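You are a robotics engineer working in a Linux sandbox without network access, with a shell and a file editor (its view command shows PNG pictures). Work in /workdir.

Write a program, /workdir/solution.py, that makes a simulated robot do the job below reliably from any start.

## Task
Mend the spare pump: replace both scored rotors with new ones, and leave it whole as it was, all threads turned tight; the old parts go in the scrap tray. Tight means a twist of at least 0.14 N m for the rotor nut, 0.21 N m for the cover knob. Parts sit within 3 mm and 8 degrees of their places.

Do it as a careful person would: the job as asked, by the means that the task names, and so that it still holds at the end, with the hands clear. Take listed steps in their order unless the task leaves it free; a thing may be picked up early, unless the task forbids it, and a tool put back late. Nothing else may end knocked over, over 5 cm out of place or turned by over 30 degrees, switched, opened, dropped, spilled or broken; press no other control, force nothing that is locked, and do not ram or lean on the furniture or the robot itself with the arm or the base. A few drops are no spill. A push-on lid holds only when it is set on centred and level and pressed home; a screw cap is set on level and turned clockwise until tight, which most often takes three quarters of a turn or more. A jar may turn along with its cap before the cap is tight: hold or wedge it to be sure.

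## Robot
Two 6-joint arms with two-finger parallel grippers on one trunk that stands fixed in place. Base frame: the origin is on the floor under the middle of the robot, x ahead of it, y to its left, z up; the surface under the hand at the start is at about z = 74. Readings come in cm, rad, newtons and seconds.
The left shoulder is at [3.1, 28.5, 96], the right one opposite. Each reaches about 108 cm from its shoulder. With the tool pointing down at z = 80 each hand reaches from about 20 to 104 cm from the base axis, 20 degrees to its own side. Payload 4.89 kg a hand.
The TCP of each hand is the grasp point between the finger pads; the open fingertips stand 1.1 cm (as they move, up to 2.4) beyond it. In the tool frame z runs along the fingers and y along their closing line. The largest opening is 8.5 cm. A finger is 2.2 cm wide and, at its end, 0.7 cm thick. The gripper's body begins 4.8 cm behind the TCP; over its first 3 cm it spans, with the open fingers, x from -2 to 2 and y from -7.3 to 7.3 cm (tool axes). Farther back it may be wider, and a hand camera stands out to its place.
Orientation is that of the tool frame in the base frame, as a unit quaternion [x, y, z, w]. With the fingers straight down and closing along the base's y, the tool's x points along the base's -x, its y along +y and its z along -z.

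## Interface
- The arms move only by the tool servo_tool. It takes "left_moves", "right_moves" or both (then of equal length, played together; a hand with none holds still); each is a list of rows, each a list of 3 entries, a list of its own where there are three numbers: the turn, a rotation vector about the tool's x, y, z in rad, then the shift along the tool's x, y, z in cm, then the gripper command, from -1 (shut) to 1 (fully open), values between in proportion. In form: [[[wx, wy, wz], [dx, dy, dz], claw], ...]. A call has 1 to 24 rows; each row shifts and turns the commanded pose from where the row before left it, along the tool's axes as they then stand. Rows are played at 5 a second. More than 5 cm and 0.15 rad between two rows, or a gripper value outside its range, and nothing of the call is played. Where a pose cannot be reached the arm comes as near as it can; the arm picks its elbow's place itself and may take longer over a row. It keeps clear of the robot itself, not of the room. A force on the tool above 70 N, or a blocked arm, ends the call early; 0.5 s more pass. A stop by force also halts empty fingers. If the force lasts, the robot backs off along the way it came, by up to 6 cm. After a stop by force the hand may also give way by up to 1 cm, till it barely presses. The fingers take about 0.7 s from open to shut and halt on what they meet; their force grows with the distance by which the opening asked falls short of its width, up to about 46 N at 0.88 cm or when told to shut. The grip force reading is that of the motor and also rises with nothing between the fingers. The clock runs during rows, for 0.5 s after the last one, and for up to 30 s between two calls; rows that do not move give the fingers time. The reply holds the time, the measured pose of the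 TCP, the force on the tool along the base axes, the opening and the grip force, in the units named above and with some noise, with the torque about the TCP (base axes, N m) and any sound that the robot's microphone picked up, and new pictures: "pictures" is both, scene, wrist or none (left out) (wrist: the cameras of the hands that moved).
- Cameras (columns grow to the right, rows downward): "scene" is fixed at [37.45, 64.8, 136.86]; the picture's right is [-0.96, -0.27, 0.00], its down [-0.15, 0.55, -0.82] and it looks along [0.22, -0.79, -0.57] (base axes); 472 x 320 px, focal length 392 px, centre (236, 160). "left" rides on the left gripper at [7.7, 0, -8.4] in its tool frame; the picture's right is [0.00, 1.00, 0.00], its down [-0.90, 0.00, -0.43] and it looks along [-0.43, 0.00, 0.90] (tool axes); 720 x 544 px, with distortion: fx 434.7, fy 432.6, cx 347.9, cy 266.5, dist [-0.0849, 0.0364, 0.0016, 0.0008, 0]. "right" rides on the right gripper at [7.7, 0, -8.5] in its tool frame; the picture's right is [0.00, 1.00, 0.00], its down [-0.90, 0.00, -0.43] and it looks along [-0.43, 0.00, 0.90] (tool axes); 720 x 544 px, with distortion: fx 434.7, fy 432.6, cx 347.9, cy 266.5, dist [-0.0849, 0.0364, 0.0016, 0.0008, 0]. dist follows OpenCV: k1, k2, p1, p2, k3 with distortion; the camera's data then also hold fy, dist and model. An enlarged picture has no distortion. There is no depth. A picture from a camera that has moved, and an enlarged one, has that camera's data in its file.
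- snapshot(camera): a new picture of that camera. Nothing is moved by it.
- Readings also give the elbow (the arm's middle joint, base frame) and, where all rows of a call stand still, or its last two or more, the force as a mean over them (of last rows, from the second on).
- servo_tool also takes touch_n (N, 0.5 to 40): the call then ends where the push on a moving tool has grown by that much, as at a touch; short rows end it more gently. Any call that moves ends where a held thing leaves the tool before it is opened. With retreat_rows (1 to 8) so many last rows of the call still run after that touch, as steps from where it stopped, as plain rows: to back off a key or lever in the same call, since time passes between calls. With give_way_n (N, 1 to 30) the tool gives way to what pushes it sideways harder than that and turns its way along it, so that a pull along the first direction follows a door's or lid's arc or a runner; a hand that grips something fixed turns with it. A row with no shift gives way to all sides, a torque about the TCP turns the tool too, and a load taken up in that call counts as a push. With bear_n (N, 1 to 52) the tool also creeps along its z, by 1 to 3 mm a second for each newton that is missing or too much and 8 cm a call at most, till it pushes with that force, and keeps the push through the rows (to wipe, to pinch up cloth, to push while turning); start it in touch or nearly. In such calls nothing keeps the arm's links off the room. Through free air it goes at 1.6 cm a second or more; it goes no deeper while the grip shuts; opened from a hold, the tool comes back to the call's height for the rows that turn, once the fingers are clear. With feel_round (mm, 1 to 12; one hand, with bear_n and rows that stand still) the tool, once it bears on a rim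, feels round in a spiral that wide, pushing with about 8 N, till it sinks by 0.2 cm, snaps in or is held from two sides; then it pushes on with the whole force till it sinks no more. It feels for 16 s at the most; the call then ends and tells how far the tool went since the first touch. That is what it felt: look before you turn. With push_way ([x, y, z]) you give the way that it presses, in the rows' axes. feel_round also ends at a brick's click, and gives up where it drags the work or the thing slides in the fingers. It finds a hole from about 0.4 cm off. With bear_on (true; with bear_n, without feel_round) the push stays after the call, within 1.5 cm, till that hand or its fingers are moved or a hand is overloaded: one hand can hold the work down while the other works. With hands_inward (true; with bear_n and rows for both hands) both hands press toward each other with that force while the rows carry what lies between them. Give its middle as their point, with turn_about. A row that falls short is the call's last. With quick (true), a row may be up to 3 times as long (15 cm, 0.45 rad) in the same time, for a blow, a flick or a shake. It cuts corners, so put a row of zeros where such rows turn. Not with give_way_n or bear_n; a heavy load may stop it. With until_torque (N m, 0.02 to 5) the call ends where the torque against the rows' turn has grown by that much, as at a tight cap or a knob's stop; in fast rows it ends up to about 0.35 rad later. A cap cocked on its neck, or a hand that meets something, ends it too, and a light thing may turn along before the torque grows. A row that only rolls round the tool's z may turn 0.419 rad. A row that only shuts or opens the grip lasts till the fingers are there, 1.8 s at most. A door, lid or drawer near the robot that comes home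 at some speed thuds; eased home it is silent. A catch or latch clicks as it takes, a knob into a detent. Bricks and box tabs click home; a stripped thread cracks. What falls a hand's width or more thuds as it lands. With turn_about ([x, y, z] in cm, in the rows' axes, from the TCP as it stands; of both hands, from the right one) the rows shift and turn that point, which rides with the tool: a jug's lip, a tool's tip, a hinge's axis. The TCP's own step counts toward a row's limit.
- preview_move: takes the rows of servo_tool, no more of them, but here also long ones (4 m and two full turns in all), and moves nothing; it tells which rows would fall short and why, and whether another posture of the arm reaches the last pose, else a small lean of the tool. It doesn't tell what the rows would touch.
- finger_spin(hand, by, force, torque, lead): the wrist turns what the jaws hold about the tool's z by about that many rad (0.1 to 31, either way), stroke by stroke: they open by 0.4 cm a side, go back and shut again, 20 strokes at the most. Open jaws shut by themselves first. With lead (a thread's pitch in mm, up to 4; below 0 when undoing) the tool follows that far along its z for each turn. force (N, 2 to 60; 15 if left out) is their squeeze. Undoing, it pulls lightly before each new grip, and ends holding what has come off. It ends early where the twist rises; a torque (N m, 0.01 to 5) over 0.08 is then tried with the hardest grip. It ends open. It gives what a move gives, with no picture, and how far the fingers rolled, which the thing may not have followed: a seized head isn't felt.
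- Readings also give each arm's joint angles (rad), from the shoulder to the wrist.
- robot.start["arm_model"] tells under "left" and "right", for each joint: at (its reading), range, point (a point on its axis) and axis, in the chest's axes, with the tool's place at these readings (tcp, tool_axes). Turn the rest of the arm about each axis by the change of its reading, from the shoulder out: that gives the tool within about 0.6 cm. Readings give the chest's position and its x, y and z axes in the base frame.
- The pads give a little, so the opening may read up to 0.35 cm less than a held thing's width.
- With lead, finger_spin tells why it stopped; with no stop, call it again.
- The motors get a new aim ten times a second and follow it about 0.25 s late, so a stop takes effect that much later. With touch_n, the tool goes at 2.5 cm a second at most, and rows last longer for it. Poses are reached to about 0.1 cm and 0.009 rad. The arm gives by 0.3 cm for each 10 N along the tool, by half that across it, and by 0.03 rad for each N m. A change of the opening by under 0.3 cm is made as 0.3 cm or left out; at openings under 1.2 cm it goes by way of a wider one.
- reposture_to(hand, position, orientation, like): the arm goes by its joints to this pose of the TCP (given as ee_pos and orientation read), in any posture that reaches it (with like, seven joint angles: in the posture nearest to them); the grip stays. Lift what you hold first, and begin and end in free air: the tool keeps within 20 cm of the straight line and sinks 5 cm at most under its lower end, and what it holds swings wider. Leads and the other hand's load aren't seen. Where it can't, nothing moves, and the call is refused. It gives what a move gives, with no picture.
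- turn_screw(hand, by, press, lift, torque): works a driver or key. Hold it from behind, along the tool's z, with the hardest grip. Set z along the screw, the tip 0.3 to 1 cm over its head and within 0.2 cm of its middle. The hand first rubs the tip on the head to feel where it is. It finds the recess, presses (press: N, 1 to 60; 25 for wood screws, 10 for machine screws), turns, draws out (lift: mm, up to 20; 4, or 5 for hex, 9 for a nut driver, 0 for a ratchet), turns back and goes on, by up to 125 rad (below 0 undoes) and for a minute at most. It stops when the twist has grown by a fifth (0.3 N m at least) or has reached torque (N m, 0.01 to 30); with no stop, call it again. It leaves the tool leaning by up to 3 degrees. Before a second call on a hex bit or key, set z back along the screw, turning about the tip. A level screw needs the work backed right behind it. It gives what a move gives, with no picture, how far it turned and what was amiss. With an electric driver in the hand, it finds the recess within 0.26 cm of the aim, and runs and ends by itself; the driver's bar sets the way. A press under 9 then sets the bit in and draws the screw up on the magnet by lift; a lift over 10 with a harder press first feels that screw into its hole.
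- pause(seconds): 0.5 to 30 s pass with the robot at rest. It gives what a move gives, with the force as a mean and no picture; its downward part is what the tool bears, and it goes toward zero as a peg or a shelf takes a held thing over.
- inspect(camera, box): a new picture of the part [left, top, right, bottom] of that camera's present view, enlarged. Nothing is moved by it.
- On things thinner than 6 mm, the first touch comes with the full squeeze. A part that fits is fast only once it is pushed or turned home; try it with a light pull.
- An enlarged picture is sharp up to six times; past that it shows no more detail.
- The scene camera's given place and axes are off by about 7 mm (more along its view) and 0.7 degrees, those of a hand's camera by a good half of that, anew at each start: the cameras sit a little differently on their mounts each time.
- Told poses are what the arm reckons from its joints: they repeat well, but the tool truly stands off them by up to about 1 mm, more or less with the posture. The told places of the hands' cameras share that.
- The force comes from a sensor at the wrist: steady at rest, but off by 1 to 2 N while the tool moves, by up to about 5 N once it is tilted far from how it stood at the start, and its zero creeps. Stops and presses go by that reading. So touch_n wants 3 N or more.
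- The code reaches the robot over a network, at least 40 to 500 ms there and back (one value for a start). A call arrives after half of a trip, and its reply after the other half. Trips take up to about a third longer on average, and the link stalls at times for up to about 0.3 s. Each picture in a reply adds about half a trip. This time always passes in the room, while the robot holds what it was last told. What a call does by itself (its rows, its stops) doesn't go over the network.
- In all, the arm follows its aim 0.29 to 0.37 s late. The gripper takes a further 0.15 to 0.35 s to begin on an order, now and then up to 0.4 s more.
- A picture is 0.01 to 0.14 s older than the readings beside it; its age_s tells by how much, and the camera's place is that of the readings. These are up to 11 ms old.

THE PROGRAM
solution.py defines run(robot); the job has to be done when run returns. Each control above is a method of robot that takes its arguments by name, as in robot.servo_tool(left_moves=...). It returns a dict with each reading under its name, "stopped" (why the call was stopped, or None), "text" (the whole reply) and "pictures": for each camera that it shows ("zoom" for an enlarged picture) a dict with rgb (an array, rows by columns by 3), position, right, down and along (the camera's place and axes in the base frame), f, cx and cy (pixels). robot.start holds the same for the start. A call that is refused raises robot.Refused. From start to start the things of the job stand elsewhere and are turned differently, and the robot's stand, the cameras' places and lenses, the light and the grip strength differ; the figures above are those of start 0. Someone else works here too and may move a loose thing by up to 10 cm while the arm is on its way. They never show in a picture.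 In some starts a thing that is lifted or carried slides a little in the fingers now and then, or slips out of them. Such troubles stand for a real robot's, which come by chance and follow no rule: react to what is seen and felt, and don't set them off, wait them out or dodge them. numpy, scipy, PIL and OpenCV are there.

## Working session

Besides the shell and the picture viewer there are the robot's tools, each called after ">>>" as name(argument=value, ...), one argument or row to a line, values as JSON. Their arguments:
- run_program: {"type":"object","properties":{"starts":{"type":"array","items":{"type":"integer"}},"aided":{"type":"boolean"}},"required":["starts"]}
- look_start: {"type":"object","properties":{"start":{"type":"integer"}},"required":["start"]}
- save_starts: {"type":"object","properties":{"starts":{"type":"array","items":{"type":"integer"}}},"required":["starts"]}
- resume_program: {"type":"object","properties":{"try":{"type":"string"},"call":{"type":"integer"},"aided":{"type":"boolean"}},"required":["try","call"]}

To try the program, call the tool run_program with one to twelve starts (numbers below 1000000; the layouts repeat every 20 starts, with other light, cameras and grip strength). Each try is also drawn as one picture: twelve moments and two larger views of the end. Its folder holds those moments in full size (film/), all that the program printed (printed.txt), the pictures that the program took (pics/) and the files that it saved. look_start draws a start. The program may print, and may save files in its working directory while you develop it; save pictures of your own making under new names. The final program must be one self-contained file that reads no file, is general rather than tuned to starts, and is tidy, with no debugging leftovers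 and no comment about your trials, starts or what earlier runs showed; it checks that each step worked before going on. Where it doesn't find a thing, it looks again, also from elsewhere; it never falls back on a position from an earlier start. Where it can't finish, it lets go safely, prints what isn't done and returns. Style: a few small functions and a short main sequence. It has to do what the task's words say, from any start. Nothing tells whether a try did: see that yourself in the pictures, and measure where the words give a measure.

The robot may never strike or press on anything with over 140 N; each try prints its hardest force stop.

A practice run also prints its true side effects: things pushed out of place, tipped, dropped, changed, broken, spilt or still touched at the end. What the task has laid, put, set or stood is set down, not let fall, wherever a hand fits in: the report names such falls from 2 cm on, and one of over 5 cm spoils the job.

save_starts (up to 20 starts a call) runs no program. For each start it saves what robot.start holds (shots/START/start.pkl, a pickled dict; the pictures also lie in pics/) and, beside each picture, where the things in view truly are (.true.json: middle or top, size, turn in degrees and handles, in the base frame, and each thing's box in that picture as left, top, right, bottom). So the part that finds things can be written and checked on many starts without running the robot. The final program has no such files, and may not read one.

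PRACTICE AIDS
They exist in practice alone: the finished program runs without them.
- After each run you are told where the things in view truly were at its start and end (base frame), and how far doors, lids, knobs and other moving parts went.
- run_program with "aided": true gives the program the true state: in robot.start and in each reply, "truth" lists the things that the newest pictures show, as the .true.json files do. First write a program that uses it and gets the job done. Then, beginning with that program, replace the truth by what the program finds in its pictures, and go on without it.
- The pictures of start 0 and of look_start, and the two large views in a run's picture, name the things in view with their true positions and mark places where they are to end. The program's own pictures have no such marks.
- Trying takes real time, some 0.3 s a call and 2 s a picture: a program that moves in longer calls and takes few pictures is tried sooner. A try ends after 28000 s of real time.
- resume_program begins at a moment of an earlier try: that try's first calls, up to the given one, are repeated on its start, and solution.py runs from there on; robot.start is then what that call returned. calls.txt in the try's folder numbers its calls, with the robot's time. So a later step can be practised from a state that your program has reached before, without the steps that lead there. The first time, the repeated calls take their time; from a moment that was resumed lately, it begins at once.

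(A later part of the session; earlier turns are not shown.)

>>> run_program(
  starts=[0],
  aided=true,
)

```text
start 0: the program ran to its end; ended at 16 s after 13 calls; force stops 0; side effects: none; picture: runs/002_start0/film.png
truly, at the start (base frame, cm): new rotor middle [49.4, 18.1, 75.8], turned -159.0 degrees; new rotor middle [68.9, 14.5, 75.8], turned -166.0 degrees; pump cover middle [71.5, 0.5, 83.3], turned -90.0 degrees; cover knob middle [71.5, 7.3, 84.5], turned -90.0 degrees; cover knob middle [71.5, -6.3, 84.5], turned -90.0 degrees; scrap tray top [67.4, -28.2, 74.4], turned -117.0 degrees; scrap tray middle [67.4, -28.2, 75.5], turned -117.0 degrees
truly, at the end (base frame, cm): new rotor middle [49.4, 18.1, 75.8], turned -159.0 degrees; new rotor middle [68.9, 14.5, 75.8], turned -166.0 degrees; pump cover middle [71.5, 0.5, 83.3], turned -90.0 degrees; cover knob middle [71.5, 7.3, 84.5], turned -90.0 degrees; cover knob middle [71.5, -6.3, 84.5], turned -90.0 degrees; scrap tray top [67.4, -28.2, 74.4], turned -117.0 degrees; pump leaflet middle [93.8, 5.0, 87.3], turned -85.0 degrees; scrap tray middle [67.4, -28.2, 75.5], turned -117.0 degrees
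94]
left_orientation: [0.0, 0.976, 0.0, 0.216]
left_force: [-0.6, 0.7, -0.1]
left_ft_torque: [-0.1, -0.04, -0.03]
left_finger_gap: 8.51
left_grip_force: 0.0
left_joint angles: [0.466, 0.377, 0.0, 1.492, 2.264, 1.763, 0.428]
left_elbow: [19.7, 34.33, 135.49]
right_ee_pos: [52.02, -29.54, 112.53]
right_orientation: [0.0, 1.0, 0.0, 0.0]
right_force: [-0.1, 0.1, -0.1]
right_ft_torque: [0.0, -0.03, 0.01]
right_finger_gap: 8.51
right_grip_force: 0.2
right_joint angles: [-0.021, -0.08, 0.0, 1.693, 1.613, 1.571, -0.021]
right_elbow: [2.6, -41.18, 138.38]
left joints allow a turn about the tool's z of: [3.491, -2.618]
chest position: [-0.01, -0.0, 96.01]
chest axes: [[1.0, -0.0001, 0.0001], [0.0001, 1.0, -0.0001], [-0.0001, 0.0001, 1.0]]
[{'name': 'new rotor', 'centre': [49.4, 18.1, 75.8], 'size': [6.2, 3.1, 3.6], 'yaw': -159.0, 'tilt': 0, 'foot_top_z': [74.0, 77.6]}, {'name': 'new rotor', 'centre': [68.9, 14.5, 75.8], 'size': [6.2, 3.1, 3.6], 'yaw': -166.0, 'tilt': 0, 'foot_top_z': [74.0, 77.6]}, {'name': 'pump cover', 'centre': [71.5, 0.5, 83.3], 'size': [15.8, 8.6, 3.0], 'yaw': -90.0, 'tilt': 0, 'foot_top_z': [81.8, 84.7]}, {'name': 'cover knob', 'centre': [71.5, 7.3, 84.5], 'size': [2.9, 2.9, 4.5], 'yaw': -90.0, 'tilt': 0, 'foot_top_z': [82.3, 86.8]}, {'name': 'cover knob', 'centre': [71.5, -6.3, 84.5], 'size': [2.9, 2.9, 4.5], 'yaw': -90.0, 'tilt': 0, 'foot_top_z': [82.3, 86.8]}, {'name': 'scrap tray', 'top': [67.4, -28.2, 74.4], 'size': [14.4, 16.4], 'yaw': -117.0}, {'name': 'pump leaflet', 'centre': [93.8, 5.0, 87.3], 'size': [42.0, 19.3, 26.5], 'yaw': -85.0, 'tilt': 0, 'foot_top_z': [74.0, 100.5]}, {'name': 'scrap tray', 'centre': [67.4, -28.2, 75.5], 'size': [15.0, 17.0, 3.0], 'yaw': -117.0, 'tilt': 0, 'foot_top_z': [74.0, 77.0]}]
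2.31 times; it has an f, cx and cy of its own
{'position': array([ 55.36,   2.08, 110.36]), 'right': array([-0.0015,  1.    ,  0.001 ]), 'down': array([6.345e-01, 1.000e-04, 7.730e-01]), 'along': array([ 0.773 ,  0.0018, -0.6345]), 'f': 1002.5, 'cx': -27.9, 'cy': 210.3, 'age_s': 0.028, 'rgb': (546, 720, 3)}
go [69.   0.5 95. ] -> [69.13  0.46 95.04] [ 0.   -0.23 -0.11] None 5.2
go [69.   0.5 98. ] -> [68.98  0.5  97.97] [-0.09  0.29 -0.14] None 7.4
go [62.   0.5 88. ] -> [62.03  0.53 88.01] [ 0.4  -0.06  0.12] None 10.0
go [62.   0.5 98. ] -> [61.92  0.44 98.01] [-0.23 -0.23  0.  ] None 12.1
go [68.9 14.5 92. ] -> [68.93 14.55 91.94] [0.11 0.11 0.11] None 13.9
go [68.9 14.5 84. ] -> [68.87 14.52 84.03] [0.   0.11 0.  ] None 15.2
```

```bash
cd /workdir; ls -R runs/002_start0; cat runs/002_start0/calls.txt; head -30 runs/002_start0/printed.txt
```

```text
runs/002_start0:
calls.txt
film
film.png
pics
printed.txt
solution.py

runs/002_start0/film:
00_0s.png
01_0s.png
02_5s.png
03_5s.png
04_5s.png
05_5s.png
06_12s.png
07_12s.png
08_12s.png
09_12s.png
10_16s.png
11_16s.png

runs/002_start0/pics:
000_left.json
000_left.png
000_right.json
000_right.png
000_scene.json
000_scene.png
001_left.json
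001_left.png
002_zoom.json
002_zoom.png
003_zoom.json
003_zoom.png
004_zoom.json
004_zoom.png
005_zoom.json
005_zoom.png
006_left.json
006_left.png
008_zoom.json
008_zoom.png
009_left.json
009_left.png
010_left.json
010_left.png
014_left.json
014_left.png
015_zoom.json
015_zoom.png
1 2.2 s servo_tool
2 2.5 s inspect
3 2.8 s inspect
4 3.1 s inspect
5 3.4 s inspect
6 5.2 s servo_tool
7 5.5 s inspect
8 7.4 s servo_tool
9 10.0 s servo_tool
10 12.1 s servo_tool
11 13.9 s servo_tool
12 15.2 s servo_tool
13 15.5 s inspect
['Refused', 'start']
go [ 66.   2. 106.] -> [ 65.9    2.04 105.94] [0.   0.04 0.  ] None 2.2
time_s: 2.2
left_ee_pos: [65.9, 2.04, 105.94]
left_orientation: [0.0, 0.976, 0.0, 0.216]
left_force: [-0.6, 0.7, -0.1]
left_ft_torque: [-0.1, -0.04, -0.03]
left_finger_gap: 8.51
left_grip_force: 0.0
left_joint angles: [0.466, 0.377, 0.0, 1.492, 2.264, 1.763, 0.428]
left_elbow: [19.7, 34.33, 135.49]
right_ee_pos: [52.02, -29.54, 112.53]
right_orientation: [0.0, 1.0, 0.0, 0.0]
right_force: [-0.1, 0.1, -0.1]
right_ft_torque: [0.0, -0.03, 0.01]
right_finger_gap: 8.51
right_grip_force: 0.2
right_joint angles: [-0.021, -0.08, 0.0, 1.693, 1.613, 1.571, -0.021]
right_elbow: [2.6, -41.18, 138.38]
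left joints allow a turn about the tool's z of: [3.491, -2.618]
chest position: [-0.01, -0.0, 96.01]
chest axes: [[1.0, -0.0001, 0.0001], [0.0001, 1.0, -0.0001], [-0.0001, 0.0001, 1.0]]
[{'name': 'new rotor', 'centre': [49.4, 18.1, 75.8], 'size': [6.2, 3.1, 3.6], 'yaw': -159.0, 'tilt': 0, 'foot_top_z': [74.0, 77.6]}, {'name': 'new rotor', 'centre': [68.9, 14.5, 75.8], 'size': [6.2, 3.1, 3.6], 'yaw': -166.0, 'tilt': 0, 'foot_top_z': [74.0, 77.6]}, {'name': 'pump cover', 'centre': [71.5, 0.5, 83.3], 'size': [15.8, 8.6, 3.0], 'yaw': -90.0, 'tilt': 0, 'foot_top_z': [81.8, 84.7]}, {'name': 'cover knob', 'centre': [71.5, 7.3, 84.5], 'size': [2.9, 2.9, 4.5], 'yaw': -90.0, 'tilt': 0, 'foot_top_z': [82.3, 86.8]}, {'name': 'cover knob', 'centre': [71.5, -6.3, 84.5], 'size': [2.9, 2.9, 4.5], 'yaw': -90.0, 'tilt': 0, 'foot_top_z': [82.3, 86.8]}, {'name': 'scrap tray', 'top': [67.4, -28.2, 74.4], 'size': [14.4, 16.4], 'yaw': -117.0}, {'name': 'pump leaflet', 'centre': [93.8, 5.0, 87.3], 'size': [42.0, 19.3, 26.5], 'yaw': -85.0, 'tilt': 0, 'foot_top_z': [74.0, 100.5]}, {'name': 'scrap tray', 'centre': [67.4, -28.2, 75.5], 'size': [15.0, 17.0, 3.0], 'yaw': -117.0, 'tilt': 0, 'foot_top_z': [74.0, 77.0]}]
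2.31 times; it has an f, cx and cy of its own
{'position': array([ 55.36,   2.08, 110.36]), 'right': array([-0.0015,  1.    ,  0.001 ]), 'down': array([6.345e-01, 1.000e-04, 7.730e-01]), 'along': array([ 0.773 ,  0.0018, -0.6345]), 'f': 1002.5, 'cx': -27.9, 'cy': 210.3, 'age_s': 0.028, 'rgb': (546, 720, 3)}
go [69.   0.5 95. ] -> [69.13  0.46 95.04] [ 0.   -0.23 -0.11] None 5.2
go [69.   0.5 98. ] -> [68.98  0.5  97.97] [-0.09  0.29 -0.14] None 7.4
go [62.   0.5 88. ] -> [62.03  0.53 88.01] [ 0.4  -0.06  0.12] None 10.0
go [62.   0.5 98. ] -> [61.92  0.44 98.01] [-0.23 -0.23  0.  ] None 12.1
go [68.9 14.5 92. ] -> [68.93 14.55 91.94] [0.11 0.11 0.11] None 13.9
```

View /workdir/runs/002_start0/film.png

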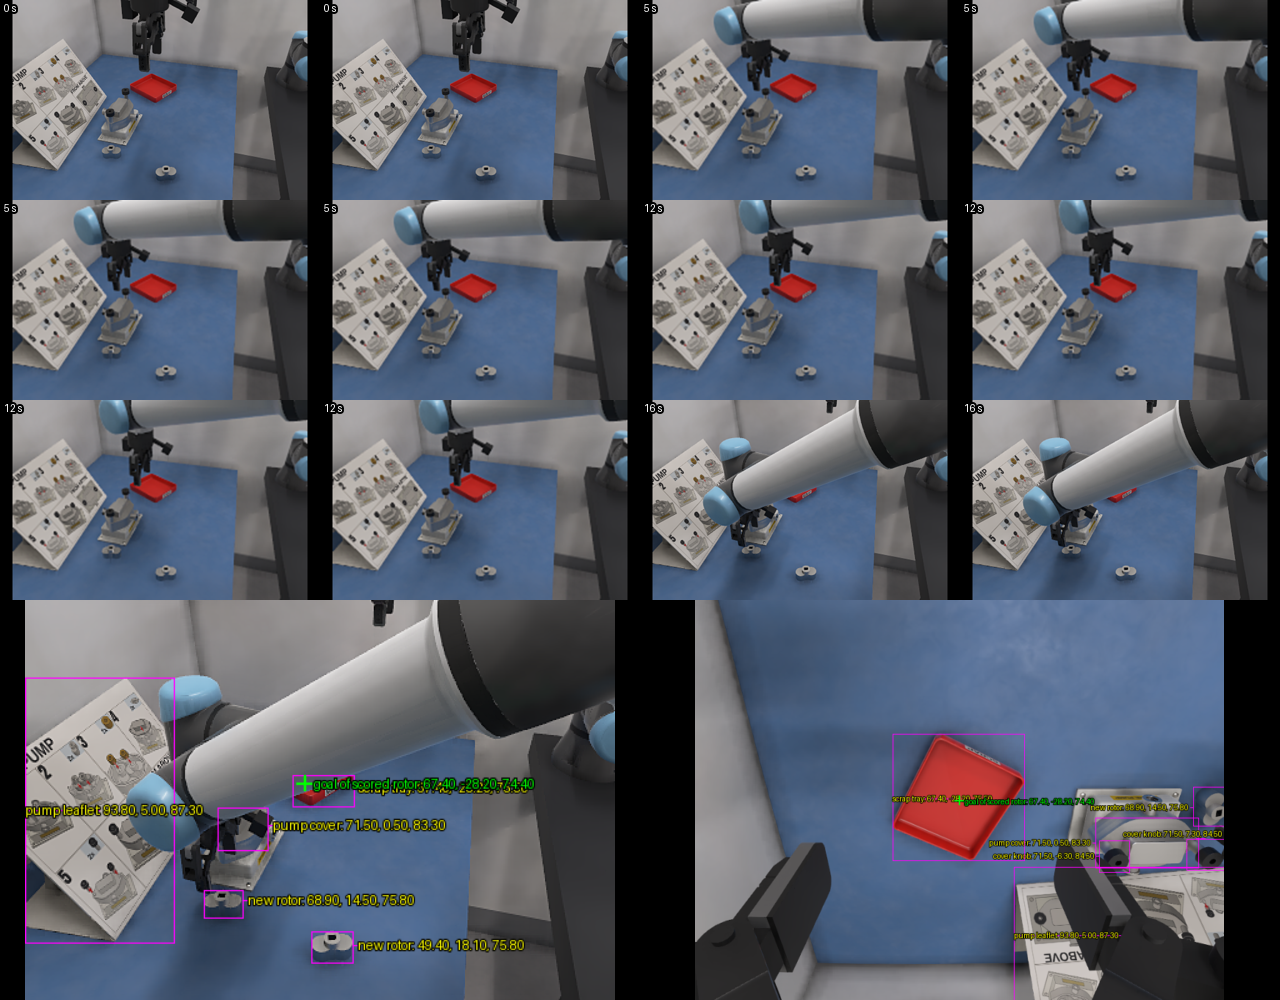

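```bash
cd /workdir; cat > mont.py <<'EOF'
import sys,cv2,numpy as np,os
def mont(files,out,cols=2,scale=1.0,rot=False):
    ims=[]
    for f in files:
        m=cv2.imread(f) if isinstance(f,str) else f
        if rot: m=m[::-1,::-1].copy()
        if scale!=1: m=cv2.resize(m,None,fx=scale,fy=scale,interpolation=cv2.INTER_AREA if scale<1 else cv2.INTER_CUBIC)
        if isinstance(f,str): cv2.putText(m,os.path.basename(f)[:-4],(4,16),0,0.55,(0,255,255),1,cv2.LINE_AA)
        ims.append(m)
    H=max(m.shape[0] for m in ims);W=max(m.shape[1] for m in ims)
    rows=(len(ims)+cols-1)//cols
    o=np.zeros((rows*H,cols*W,3),np.uint8)
    for i,m in enumerate(ims): o[i//cols*H:i//cols*H+m.shape[0],i%cols*W:i%cols*W+m.shape[1]]=m
    cv2.imwrite(out,o)
if __name__=='__main__':
    mont(sys.argv[5:],sys.argv[1],int(sys.argv[2]),float(sys.argv[3]),sys.argv[4]=='r')
EOF
P=runs/002_start0/pics; python3 mont.py v/a.png 2 1 r $P/001_left.png $P/005_zoom.png $P/004_zoom.png $P/003_zoom.png;  python3 mont.py v/b.png 2 1 n $P/006_left.png $P/008_zoom.png $P/009_left.png $P/010_left.png $P/014_left.png $P/015_zoom.png
```

```text
(no output)
```

View /workdir/v/a.png

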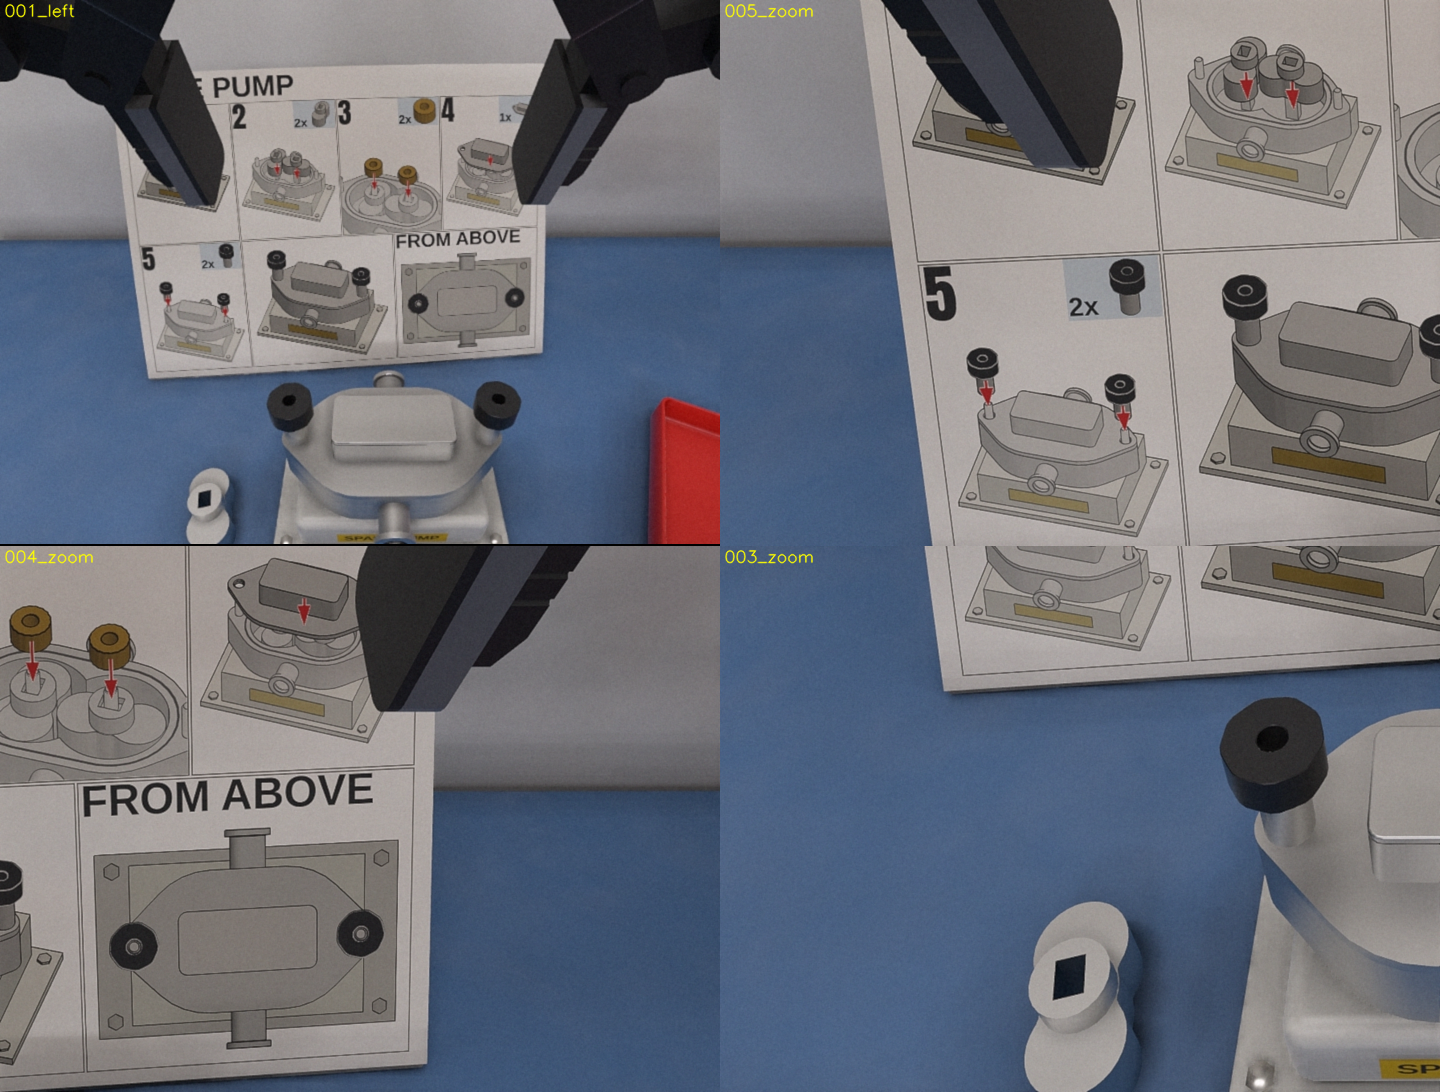

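View /workdir/v/b.png

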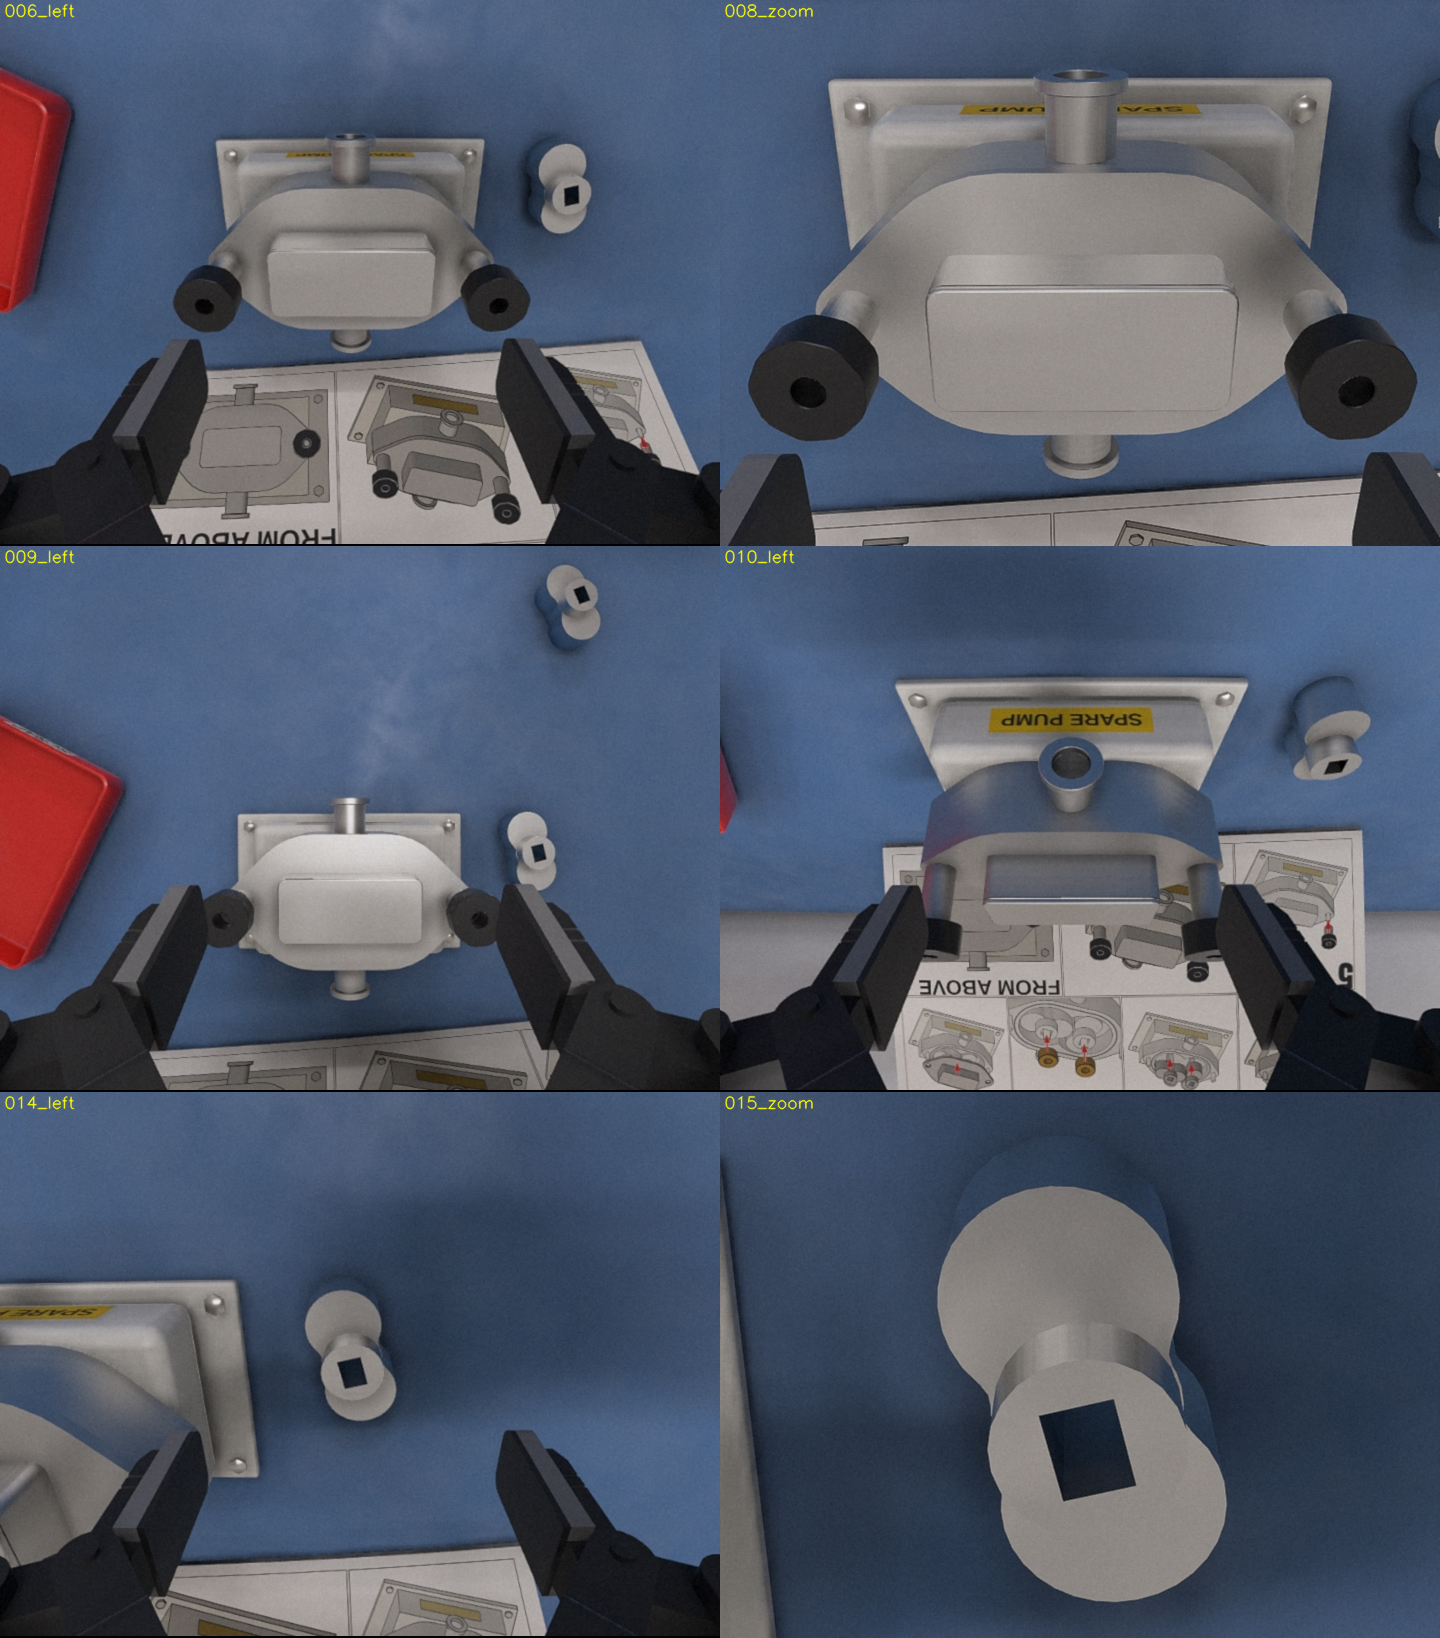

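```bash
cd /workdir; cat > base.py <<'EOF'
import numpy as np, cv2
from scipy.spatial.transform import Rotation as Rot
np.set_printoptions(precision=2,suppress=True,linewidth=200)
DOWN = Rot.from_quat([0,1,0,0])
def ori(yaw=0, pitch=0):
    return Rot.from_euler('z', yaw, degrees=True)*Rot.from_euler('y', -pitch, degrees=True)*DOWN
def claw(w): return float(np.clip(w/4.25-1,-1,1))
STATE={}
class Arm:
    def __init__(s, robot, side, c=1):
        s.robot, s.side = robot, side
        STATE.setdefault('last',robot.start)
        s.claw = c
    @property
    def last(s): return STATE['last']
    @property
    def p(s): return np.array(s.last[s.side+'_ee_pos'])
    @property
    def F(s): return np.array(s.last[s.side+'_force'])
    @property
    def T(s): return np.array(s.last[s.side+'_ft_torque'])
    @property
    def gap(s): return s.last[s.side+'_finger_gap']
    @property
    def R(s): return Rot.from_quat(s.last[s.side+'_orientation'])
    def log(s,tag):
        e=(s.R*DOWN.inv()).as_euler('zyx',degrees=True)
        extra=[l for l in s.last['text'].split('\n') if not l.startswith(('time_s','left_','right_','chest','left joints','right joints'))]
        print(f"{s.last['time_s']:6.1f} {s.side[0]} {tag:28s} p{s.p} e{e} F{s.F} T{s.T} gap {s.gap} gf {s.last[s.side+'_grip_force']}",s.last['stopped'] or '',extra or '')
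    def call(s,name,tag='',**kw):
        STATE['last']=getattr(s.robot,name)(**kw); s.log(tag or name); return s.last
    def rows(s,rows,tag='rows',**kw):
        return s.call('servo_tool',tag,**{s.side+'_moves':rows},**kw)
    def go(s, p, R=None, step=4, still=0, **kw):
        p=np.array(p,float)
        p0,R0=s.p,s.R
        if R is None: R=R0
        rv=(R0.inv()*R).as_rotvec()
        n=int(max(1,np.ceil(np.linalg.norm(p-p0)/step),np.ceil(np.linalg.norm(rv)/0.14)))
        rows=[]
        for i in range(n):
            Ri=R0*Rot.from_rotvec(rv*i/n)
            rows.append([list(rv/n), list(Ri.inv().apply((p-p0)/n)), s.claw])
        rows+=[[[0,0,0],[0,0,0],s.claw]]*still
        for i in range(0,len(rows),24):
            s.rows(rows[i:i+24],f'go {p}',**kw)
        return s.last
    def grip(s,w,still=2,**kw):
        s.claw=claw(w)
        return s.rows([[[0,0,0],[0,0,0],s.claw]]*(1+still),f'grip {w}',**kw)
    def still(s,n=2,**kw):
        return s.rows([[[0,0,0],[0,0,0],s.claw]]*n,'still',**kw)
    def truth(s):
        for t in s.last.get('truth',[]):
            if 'centre' in t and t['name'] not in('pump leaflet',): print('      ',t['name'],t['centre'],t['size'],t['yaw'],t['tilt'],t['foot_top_z'],{k:v for k,v in t.items() if k not in('name','centre','size','yaw','tilt','foot_top_z','box')} or '')
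EOF
cat > solution.py <<'EOF'
import sys; sys.path.insert(0,'/workdir')
from base import *
def run(robot):
    L=Arm(robot,'left')
    L.go([71.5,7.3,92],ori(0))
    L.still(); L.call('pause',seconds=1); L.still()
    for i in range(4): L.go([71.5,7.3,92],ori(0))
    for i in range(4): L.rows([[[0,0,0],[0.03,0,0],1]])
    for i in range(4): L.rows([[[0,0,0],[0,0.03,0],1]])
    for i in range(3): L.rows([[[0,0,0.002],[0,0,0],1]])
    L.go([71.5,7.3,92],ori(0))
    L.grip(4.2)
    L.go([71.5,7.3,87.7],ori(0),still=2,pictures='wrist')
    L.grip(2.5,pictures='wrist')
    L.grip(0)
    L.still()
    r=L.call('finger_spin',hand='left',by=-6.28,force=40,lead=-1.25)
    print(r['text'])
    L.still(pictures='wrist'); L.truth()
EOF
```

```text
(no output)
```

>>> run_program(
  starts=[0],
  aided=true,
)

```text
start 0: the program ran to its end; ended at 75 s after 27 calls; force stops 0; side effects: cover knob a is still touched; picture: runs/003_start0/film.png
truly, at the start (base frame, cm): new rotor middle [49.4, 18.1, 75.8], turned -159.0 degrees; new rotor middle [68.9, 14.5, 75.8], turned -166.0 degrees; pump cover middle [71.5, 0.5, 83.3], turned -90.0 degrees; cover knob middle [71.5, 7.3, 84.5], turned -90.0 degrees; cover knob middle [71.5, -6.3, 84.5], turned -90.0 degrees; scrap tray top [67.4, -28.2, 74.4], turned -117.0 degrees; scrap tray middle [67.4, -28.2, 75.5], turned -117.0 degrees
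truly, at the end (base frame, cm): new rotor middle [49.4, 18.1, 75.8], turned -159.0 degrees; new rotor middle [68.9, 14.5, 75.8], turned -166.0 degrees; pump cover middle [71.5, 0.5, 83.3], turned -90.0 degrees; cover knob middle [71.5, 7.3, 84.7], turned -91.0 degrees; cover knob middle [71.5, -6.3, 84.5], turned -90.0 degrees; scrap tray top [67.4, -28.2, 74.4], turned -117.0 degrees; pump leaflet middle [93.8, 5.0, 87.3], turned -85.0 degrees; scrap tray middle [67.4, -28.2, 75.5], turned -117.0 degrees
ows                         p[71.34  7.44 92.  ] e[-0.46  0.   -0.  ] F[-0.5 -0.4  0.1] T[ 0.05 -0.07  0.  ] gap 8.51 gf 0.1  
  24.1 l go [71.5  7.3 92. ]          p[71.48  7.28 91.99] e[ 0.  0. -0.] F[-0.8 -0.1  0. ] T[ 0.01 -0.12  0.  ] gap 8.51 gf 0.1  
  26.2 l grip 4.2                     p[71.48  7.27 92.  ] e[ 0.  0. -0.] F[-0.8 -0.2 -0.3] T[ 0.03 -0.11  0.01] gap 4.2 gf 0.0  
  27.9 l go [71.5  7.3 87.7]          p[71.49  7.37 87.67] e[ 0.  0. -0.] F[-0.6  0.2  1. ] T[-0.03 -0.09  0.01] gap 4.2 gf 0.1  
  29.9 l grip 2.5                     p[71.5   7.33 87.69] e[ 0.    0.   -0.11] F[-1.2  0.4  1.3] T[-0.12 -0.07  0.05] gap 2.88 gf 17.6  
  31.7 l grip 0                       p[71.49  7.33 87.68] e[ 0.  0. -0.] F[-1.1  0.4  0.9] T[-0.33 -0.05  0.07] gap 2.88 gf 44.4  
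  33.0 l still                        p[71.49  7.33 87.68] e[ 0.  0. -0.] F[-0.5 -1.   0.5] T[ 0.31 -0.2  -0.06] gap 2.88 gf 44.1  
  73.1 l finger_spin                  p[71.51  7.34 87.84] e[-0.34  0.   -0.69] F[-1.1  0.  -0.2] T[-0.01 -0.16 -0.01] gap 4.37 gf 0.1  ['fingers rolled: -6.283', 'strokes: 4']
time_s: 73.1
left_ee_pos: [71.51, 7.34, 87.84]
left_orientation: [0.003, 1.0, -0.006, 0.0]
left_force: [-1.1, 0.0, -0.2]
left_mean force: [-0.9, -0.13, 0.03]
left_ft_torque: [-0.01, -0.16, -0.01]
left_finger_gap: 4.37
left_grip_force: 0.1
left_joint angles: [0.302, 0.696, 0.0, 1.312, 2.012, 1.559, 0.293]
left_elbow: [31.78, 33.29, 128.58]
right_ee_pos: [52.03, -29.54, 112.52]
right_orientation: [0.0, 1.0, 0.0, 0.0]
right_force: [-0.4, -0.2, -0.6]
right_mean force: [-0.45, -0.16, -0.38]
right_ft_torque: [0.04, -0.08, 0.02]
right_finger_gap: 8.51
right_grip_force: 0.1
right_joint angles: [-0.021, -0.08, 0.0, 1.693, 1.613, 1.571, -0.021]
right_elbow: [2.6, -41.18, 138.38]
chest position: [-0.0, -0.0, 96.01]
chest axes: [[1.0, 0.0, 0.0], [0.0, 1.0, 0.0], [0.0, 0.0, 1.0]]
fingers rolled: -6.283
strokes: 4
  74.9 l still                        p[71.51  7.33 87.84] e[-0.34  0.   -0.69] F[-0.8  0.1  0.2] T[-0.01 -0.11 -0.02] gap 2.88 gf 45.8  
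       new rotor [49.4, 18.1, 75.8] [6.2, 3.1, 3.6] -159.0 0 [74.0, 77.6] 
       new rotor [68.9, 14.5, 75.8] [6.2, 3.1, 3.6] -166.0 0 [74.0, 77.6] 
       pump cover [71.5, 0.5, 83.3] [15.8, 8.6, 3.0] -90.0 0 [81.8, 84.8] 
       cover knob [71.5, 7.3, 84.7] [2.9, 2.9, 4.5] -91.0 0 [82.4, 86.9] 
       cover knob [71.5, -6.3, 84.5] [2.9, 2.9, 4.5] -90.0 0 [82.3, 86.8] 
       scrap tray [67.4, -28.2, 75.5] [15.0, 17.0, 3.0] -117.0 0 [74.0, 77.0]
```

```bash
cd /workdir; head -22 runs/003_start0/printed.txt; ls runs/003_start0/pics; P=runs/003_start0/pics; python3 mont.py v/a.png 2 1 n $P/0[1-9]*_left.png
```

```text
   2.4 l go [71.5  7.3 92. ]          p[71.46  7.31 91.93] e[-0.    0.11  0.11] F[ 0.   0.1 -0.1] T[-0.03 -0.02  0.  ] gap 8.51 gf 0.0  
   3.7 l still                        p[71.46  7.33 91.95] e[ 0.  0. -0.] F[-0.5  0.4  0. ] T[-0.07 -0.06  0.  ] gap 8.51 gf 0.0  
   5.4 l pause                        p[71.46  7.33 91.95] e[ 0.  0. -0.] F[-0.3  0.1  0.1] T[-0.02 -0.03  0.  ] gap 8.51 gf 0.0  
   6.7 l still                        p[71.46  7.33 91.95] e[ 0.  0. -0.] F[-0.3  0.2  0.2] T[-0.03 -0.05  0.  ] gap 8.51 gf 0.2  
   7.8 l go [71.5  7.3 92. ]          p[71.48  7.34 92.04] e[ 0.  0. -0.] F[-0.4  0.1  0.2] T[-0.01 -0.07  0.  ] gap 8.51 gf 0.0  
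   8.8 l go [71.5  7.3 92. ]          p[71.52  7.22 91.95] e[ 0.  0. -0.] F[-0.2 -0.1  0. ] T[ 0.02 -0.03  0.01] gap 8.51 gf 0.0  
   9.9 l go [71.5  7.3 92. ]          p[71.55  7.32 92.03] e[ 0.  0. -0.] F[-0.5  0.3 -0.2] T[-0.04 -0.08 -0.01] gap 8.51 gf 0.1  
  11.0 l go [71.5  7.3 92. ]          p[71.45  7.26 92.02] e[ 0.  0. -0.] F[-0.9  0.  -0.1] T[ 0.01 -0.14  0.  ] gap 8.51 gf 0.2  
  12.2 l rows                         p[71.46  7.28 92.  ] e[ 0.  0. -0.] F[-0.7 -0.2  0.1] T[ 0.04 -0.1   0.  ] gap 8.51 gf 0.0  
  13.2 l rows                         p[71.39  7.27 92.02] e[ 0.  0. -0.] F[-0.5 -0.3 -0.1] T[ 0.06 -0.07  0.  ] gap 8.51 gf 0.1  
  14.3 l rows                         p[71.39  7.27 92.01] e[ 0.  0. -0.] F[-0.6  0.1  0. ] T[-0.01 -0.09 -0.01] gap 8.51 gf 0.0  
  15.4 l rows                         p[71.39  7.27 92.01] e[ 0.  0. -0.] F[-0.7 -0.3  0.1] T[ 0.05 -0.11 -0.01] gap 8.51 gf 0.1  
  16.4 l rows                         p[71.36  7.38 92.  ] e[ 0.  0. -0.] F[-0.3 -0.2  0. ] T[ 0.04 -0.04 -0.01] gap 8.51 gf 0.0  
  17.5 l rows                         p[71.36  7.38 91.99] e[ 0.  0. -0.] F[-0.4 -0.3  0. ] T[ 0.06 -0.05 -0.01] gap 8.51 gf 0.1  
  18.6 l rows                         p[71.36  7.38 91.99] e[ 0.  0. -0.] F[-0.6 -0.1  0.3] T[ 0.03 -0.09 -0.01] gap 8.51 gf 0.0  
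  19.7 l rows                         p[71.34  7.46 92.02] e[ 0.  0. -0.] F[-0.6 -0.6  0.7] T[ 0.09 -0.09  0.01] gap 8.51 gf 0.1  
  20.9 l rows                         p[71.34  7.44 92.  ] e[ 0.  0. -0.] F[-0.4 -0.5  0.3] T[ 0.08 -0.06  0.  ] gap 8.51 gf 0.1  
  22.0 l rows                         p[71.34  7.44 92.  ] e[ 0.  0. -0.] F[-0.4 -0.7  0.2] T[ 0.1  -0.06 -0.01] gap 8.51 gf 0.1  
  23.0 l rows                         p[71.34  7.44 92.  ] e[-0.46  0.   -0.  ] F[-0.5 -0.4  0.1] T[ 0.05 -0.07  0.  ] gap 8.51 gf 0.1  
  24.1 l go [71.5  7.3 92. ]          p[71.48  7.28 91.99] e[ 0.  0. -0.] F[-0.8 -0.1  0. ] T[ 0.01 -0.12  0.  ] gap 8.51 gf 0.1  
  26.2 l grip 4.2                     p[71.48  7.27 92.  ] e[ 0.  0. -0.] F[-0.8 -0.2 -0.3] T[ 0.03 -0.11  0.01] gap 4.2 gf 0.0  
  27.9 l go [71.5  7.3 87.7]          p[71.49  7.37 87.67] e[ 0.  0. -0.] F[-0.6  0.2  1. ] T[-0.03 -0.09  0.01] gap 4.2 gf 0.1  
000_left.json
000_left.png
000_right.json
000_right.png
000_scene.json
000_scene.png
026_left.json
026_left.png
028_left.json
028_left.png
034_left.json
034_left.png
```

View /workdir/v/a.png

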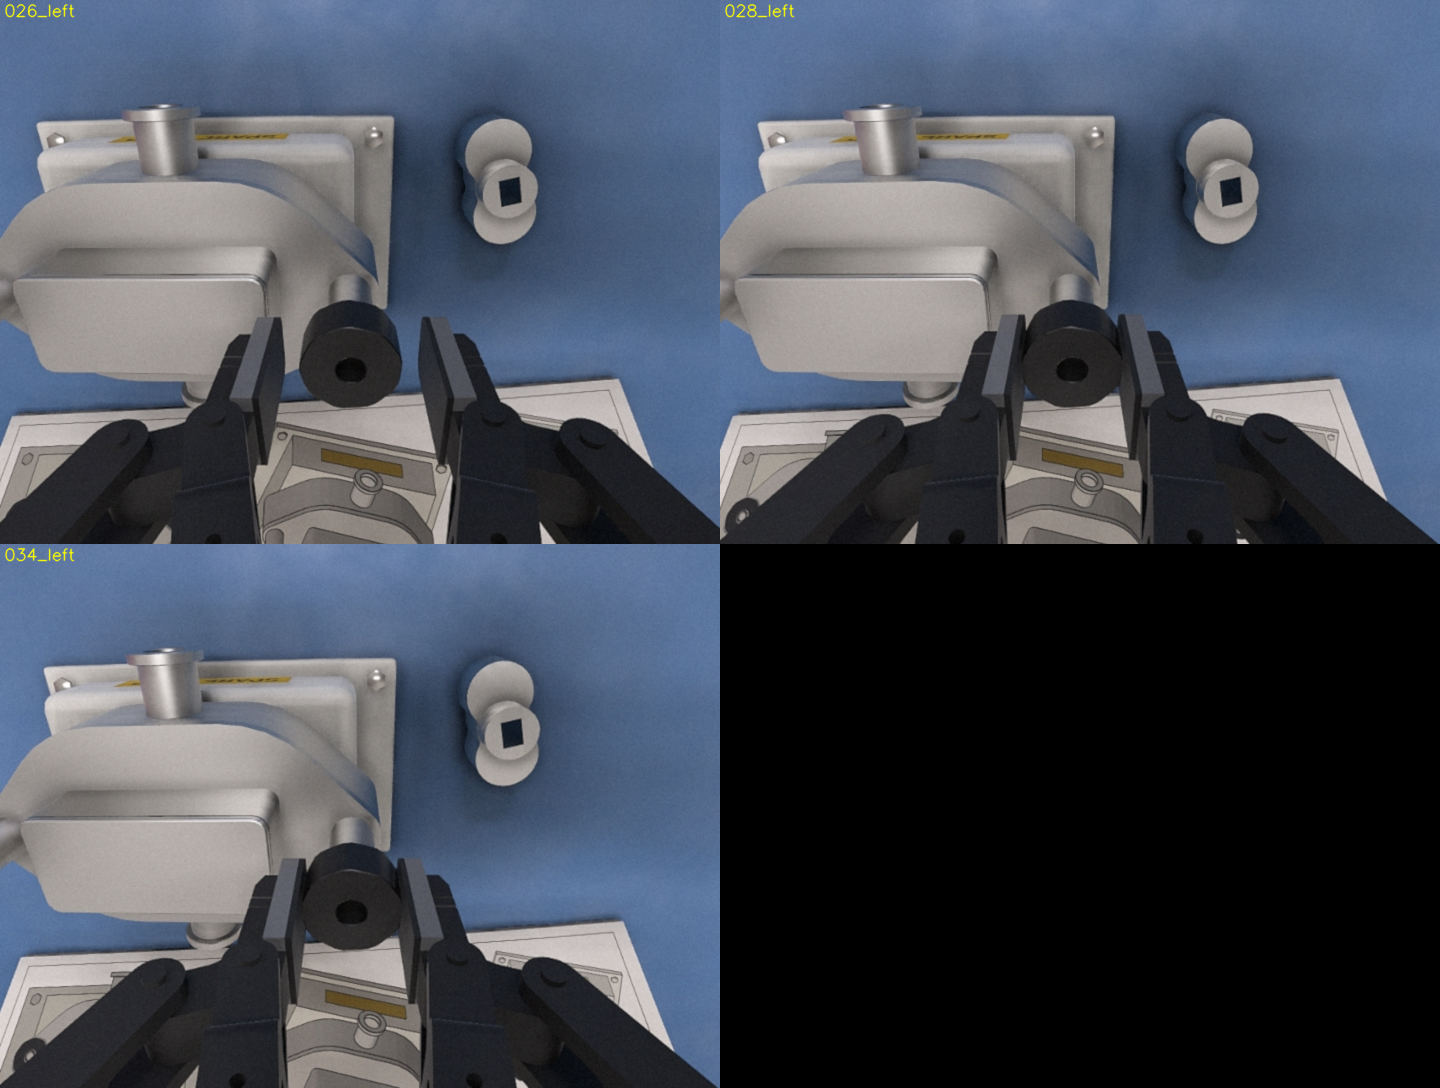

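```bash
cd /workdir; cat > solution.py <<'EOF'
import sys; sys.path.insert(0,'/workdir')
from base import *
def run(robot):
    L=Arm(robot,'left',-1)
    R=Arm(robot,'right',1)
    for i in range(6):
        r=L.call('finger_spin',hand='left',by=-6.28,force=30,lead=-1.5)
        L.truth()
        if L.gap<3.2: break
    print(r['text'])
    L.claw=-1
    L.still(pictures='wrist'); L.truth()
    L.go(L.p+[0,0,4],pictures='both'); L.truth()
    L.go([55,8,92],ori(0))
    L.go([55,8,80.5],ori(0))
    L.go([55,8,78.5],ori(0),step=0.2,touch_n=4,pictures='wrist'); L.truth()
    L.grip(4.5,pictures='wrist'); L.truth()
    L.go([55,8,92],ori(0),pictures='wrist'); L.truth()
    L.go([52,28,105],ori(0))
    R.grip(4.2)
    R.go([71.5,-6.3,92],ori(0))
    R.go([71.5,-6.3,87.7],ori(0),still=2,pictures='wrist')
    r=R.call('finger_spin',hand='right',by=-31,force=30,lead=-1.5)
    R.claw=-1
    R.still(pictures='wrist'); R.truth()
EOF
```

```text
(no output)
```

>>> resume_program(
  try="003_start0",
  call=27,
  aided=true,
)

```text
start 0: the program ran to its end; ended at 391 s after 19 calls; force stops 0; side effects: cover knob b is still touched; picture: runs/004_start0/film.png
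truly, at the start (base frame, cm): new rotor middle [49.4, 18.1, 75.8], turned -159.0 degrees; new rotor middle [68.9, 14.5, 75.8], turned -166.0 degrees; pump cover middle [71.5, 0.5, 83.3], turned -90.0 degrees; cover knob middle [71.5, 7.3, 84.5], turned -90.0 degrees; cover knob middle [71.5, -6.3, 84.5], turned -90.0 degrees; scrap tray top [67.4, -28.2, 74.4], turned -117.0 degrees; scrap tray middle [67.4, -28.2, 75.5], turned -117.0 degrees
truly, at the end (base frame, cm): new rotor middle [49.4, 18.1, 75.8], turned -159.0 degrees; new rotor middle [68.9, 14.5, 75.8], turned -166.0 degrees; pump cover middle [71.5, 0.5, 83.3], turned -90.0 degrees; cover knob middle [55.0, 8.0, 76.2], turned -89.0 degrees; cover knob middle [71.5, -6.3, 84.9], turned 80.0 degrees; pump leaflet middle [93.8, 5.0, 87.3], turned -85.0 degrees; scrap tray middle [67.4, -28.2, 75.5], turned -117.0 degrees
.0 0 [74.0, 77.0] 
 304.5 l grip 4.5                     p[55.06  8.04 79.49] e[ 0.    0.11 -0.11] F[-1.2 -0.3  0.6] T[ 0.04 -0.16  0.01] gap 4.48 gf 0.1  
       new rotor [49.4, 18.1, 75.8] [6.2, 3.1, 3.6] -159.0 0 [74.0, 77.6] 
       new rotor [68.9, 14.5, 75.8] [6.2, 3.1, 3.6] -166.0 0 [74.0, 77.6] 
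       pump cover [71.5, 0.5, 83.3] [15.8, 8.6, 3.0] -90.0 0 [81.8, 84.8] 
       cover knob [55.0, 8.0, 76.2] [2.9, 2.9, 4.5] -89.0 0 [74.0, 78.5] 
       cover knob [71.5, -6.3, 84.5] [2.9, 2.9, 4.5] -90.0 0 [82.3, 86.8] 
       scrap tray [67.4, -28.2, 75.5] [15.0, 17.0, 3.0] -117.0 0 [74.0, 77.0] 
 306.3 l go [55.  8. 92.]             p[54.86  7.97 92.04] e[ 0.   -0.46  0.11] F[-0.8  0.  -0.1] T[ 0.   -0.1  -0.02] gap 4.48 gf 0.1  
       new rotor [49.4, 18.1, 75.8] [6.2, 3.1, 3.6] -159.0 0 [74.0, 77.6] 
       new rotor [68.9, 14.5, 75.8] [6.2, 3.1, 3.6] -166.0 0 [74.0, 77.6] 
       pump cover [71.5, 0.5, 83.3] [15.8, 8.6, 3.0] -90.0 0 [81.8, 84.8] 
       cover knob [55.0, 8.0, 76.2] [2.9, 2.9, 4.5] -89.0 0 [74.0, 78.5] 
       cover knob [71.5, -6.3, 84.5] [2.9, 2.9, 4.5] -90.0 0 [82.3, 86.8] 
       scrap tray [67.4, -28.2, 75.5] [15.0, 17.0, 3.0] -117.0 0 [74.0, 77.0] 
 308.6 l go [ 52.  28. 105.]          p[ 52.02  27.96 105.03] e[ 0.   -0.11 -0.  ] F[-1.3  0.   0.4] T[ 0.   -0.18 -0.01] gap 4.48 gf 0.1  
 310.7 r grip 4.2                     p[ 52.03 -29.54 112.52] e[ 0.  0. -0.] F[-0.1  0.4  0.4] T[-0.03 -0.01  0.03] gap 4.23 gf 0.1  
 314.5 r go [71.5 -6.3 92. ]          p[71.57 -6.39 92.07] e[ 0.  0. -0.] F[ 0.  -0.2  0.1] T[ 0.02 -0.02  0.03] gap 4.23 gf 0.0  
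 317.1 r go [71.5 -6.3 87.7]          p[71.45 -6.2  87.65] e[ 0.  0. -0.] F[0.  0.1 0.3] T[ 0.01 -0.01  0.04] gap 4.23 gf 0.0  
 389.5 r finger_spin                  p[71.48 -6.29 88.15] e[169.9    0.29   0.6 ] F[ 0.3 -0.2  0.2] T[0.05 0.04 0.04] gap 4.28 gf 0.0  ['fingers rolled: -15.533', 'strokes: 6']
 391.2 r still                        p[71.48 -6.29 88.16] e[169.79   0.29   0.6 ] F[ 0.1 -0.1  0.6] T[0.02 0.01 0.02] gap 2.88 gf 45.9  
       new rotor [49.4, 18.1, 75.8] [6.2, 3.1, 3.6] -159.0 0 [74.0, 77.6] 
       new rotor [68.9, 14.5, 75.8] [6.2, 3.1, 3.6] -166.0 0 [74.0, 77.6] 
       pump cover [71.5, 0.5, 83.3] [15.8, 8.6, 3.0] -90.0 0 [81.8, 84.7] 
       cover knob [55.0, 8.0, 76.2] [2.9, 2.9, 4.5] -89.0 0 [74.0, 78.5] 
       cover knob [71.5, -6.3, 84.9] [2.9, 2.9, 4.5] 80.0 0 [82.6, 87.1] 
       scrap tray [67.4, -28.2, 75.5] [15.0, 17.0, 3.0] -117.0 0 [74.0, 77.0]
```

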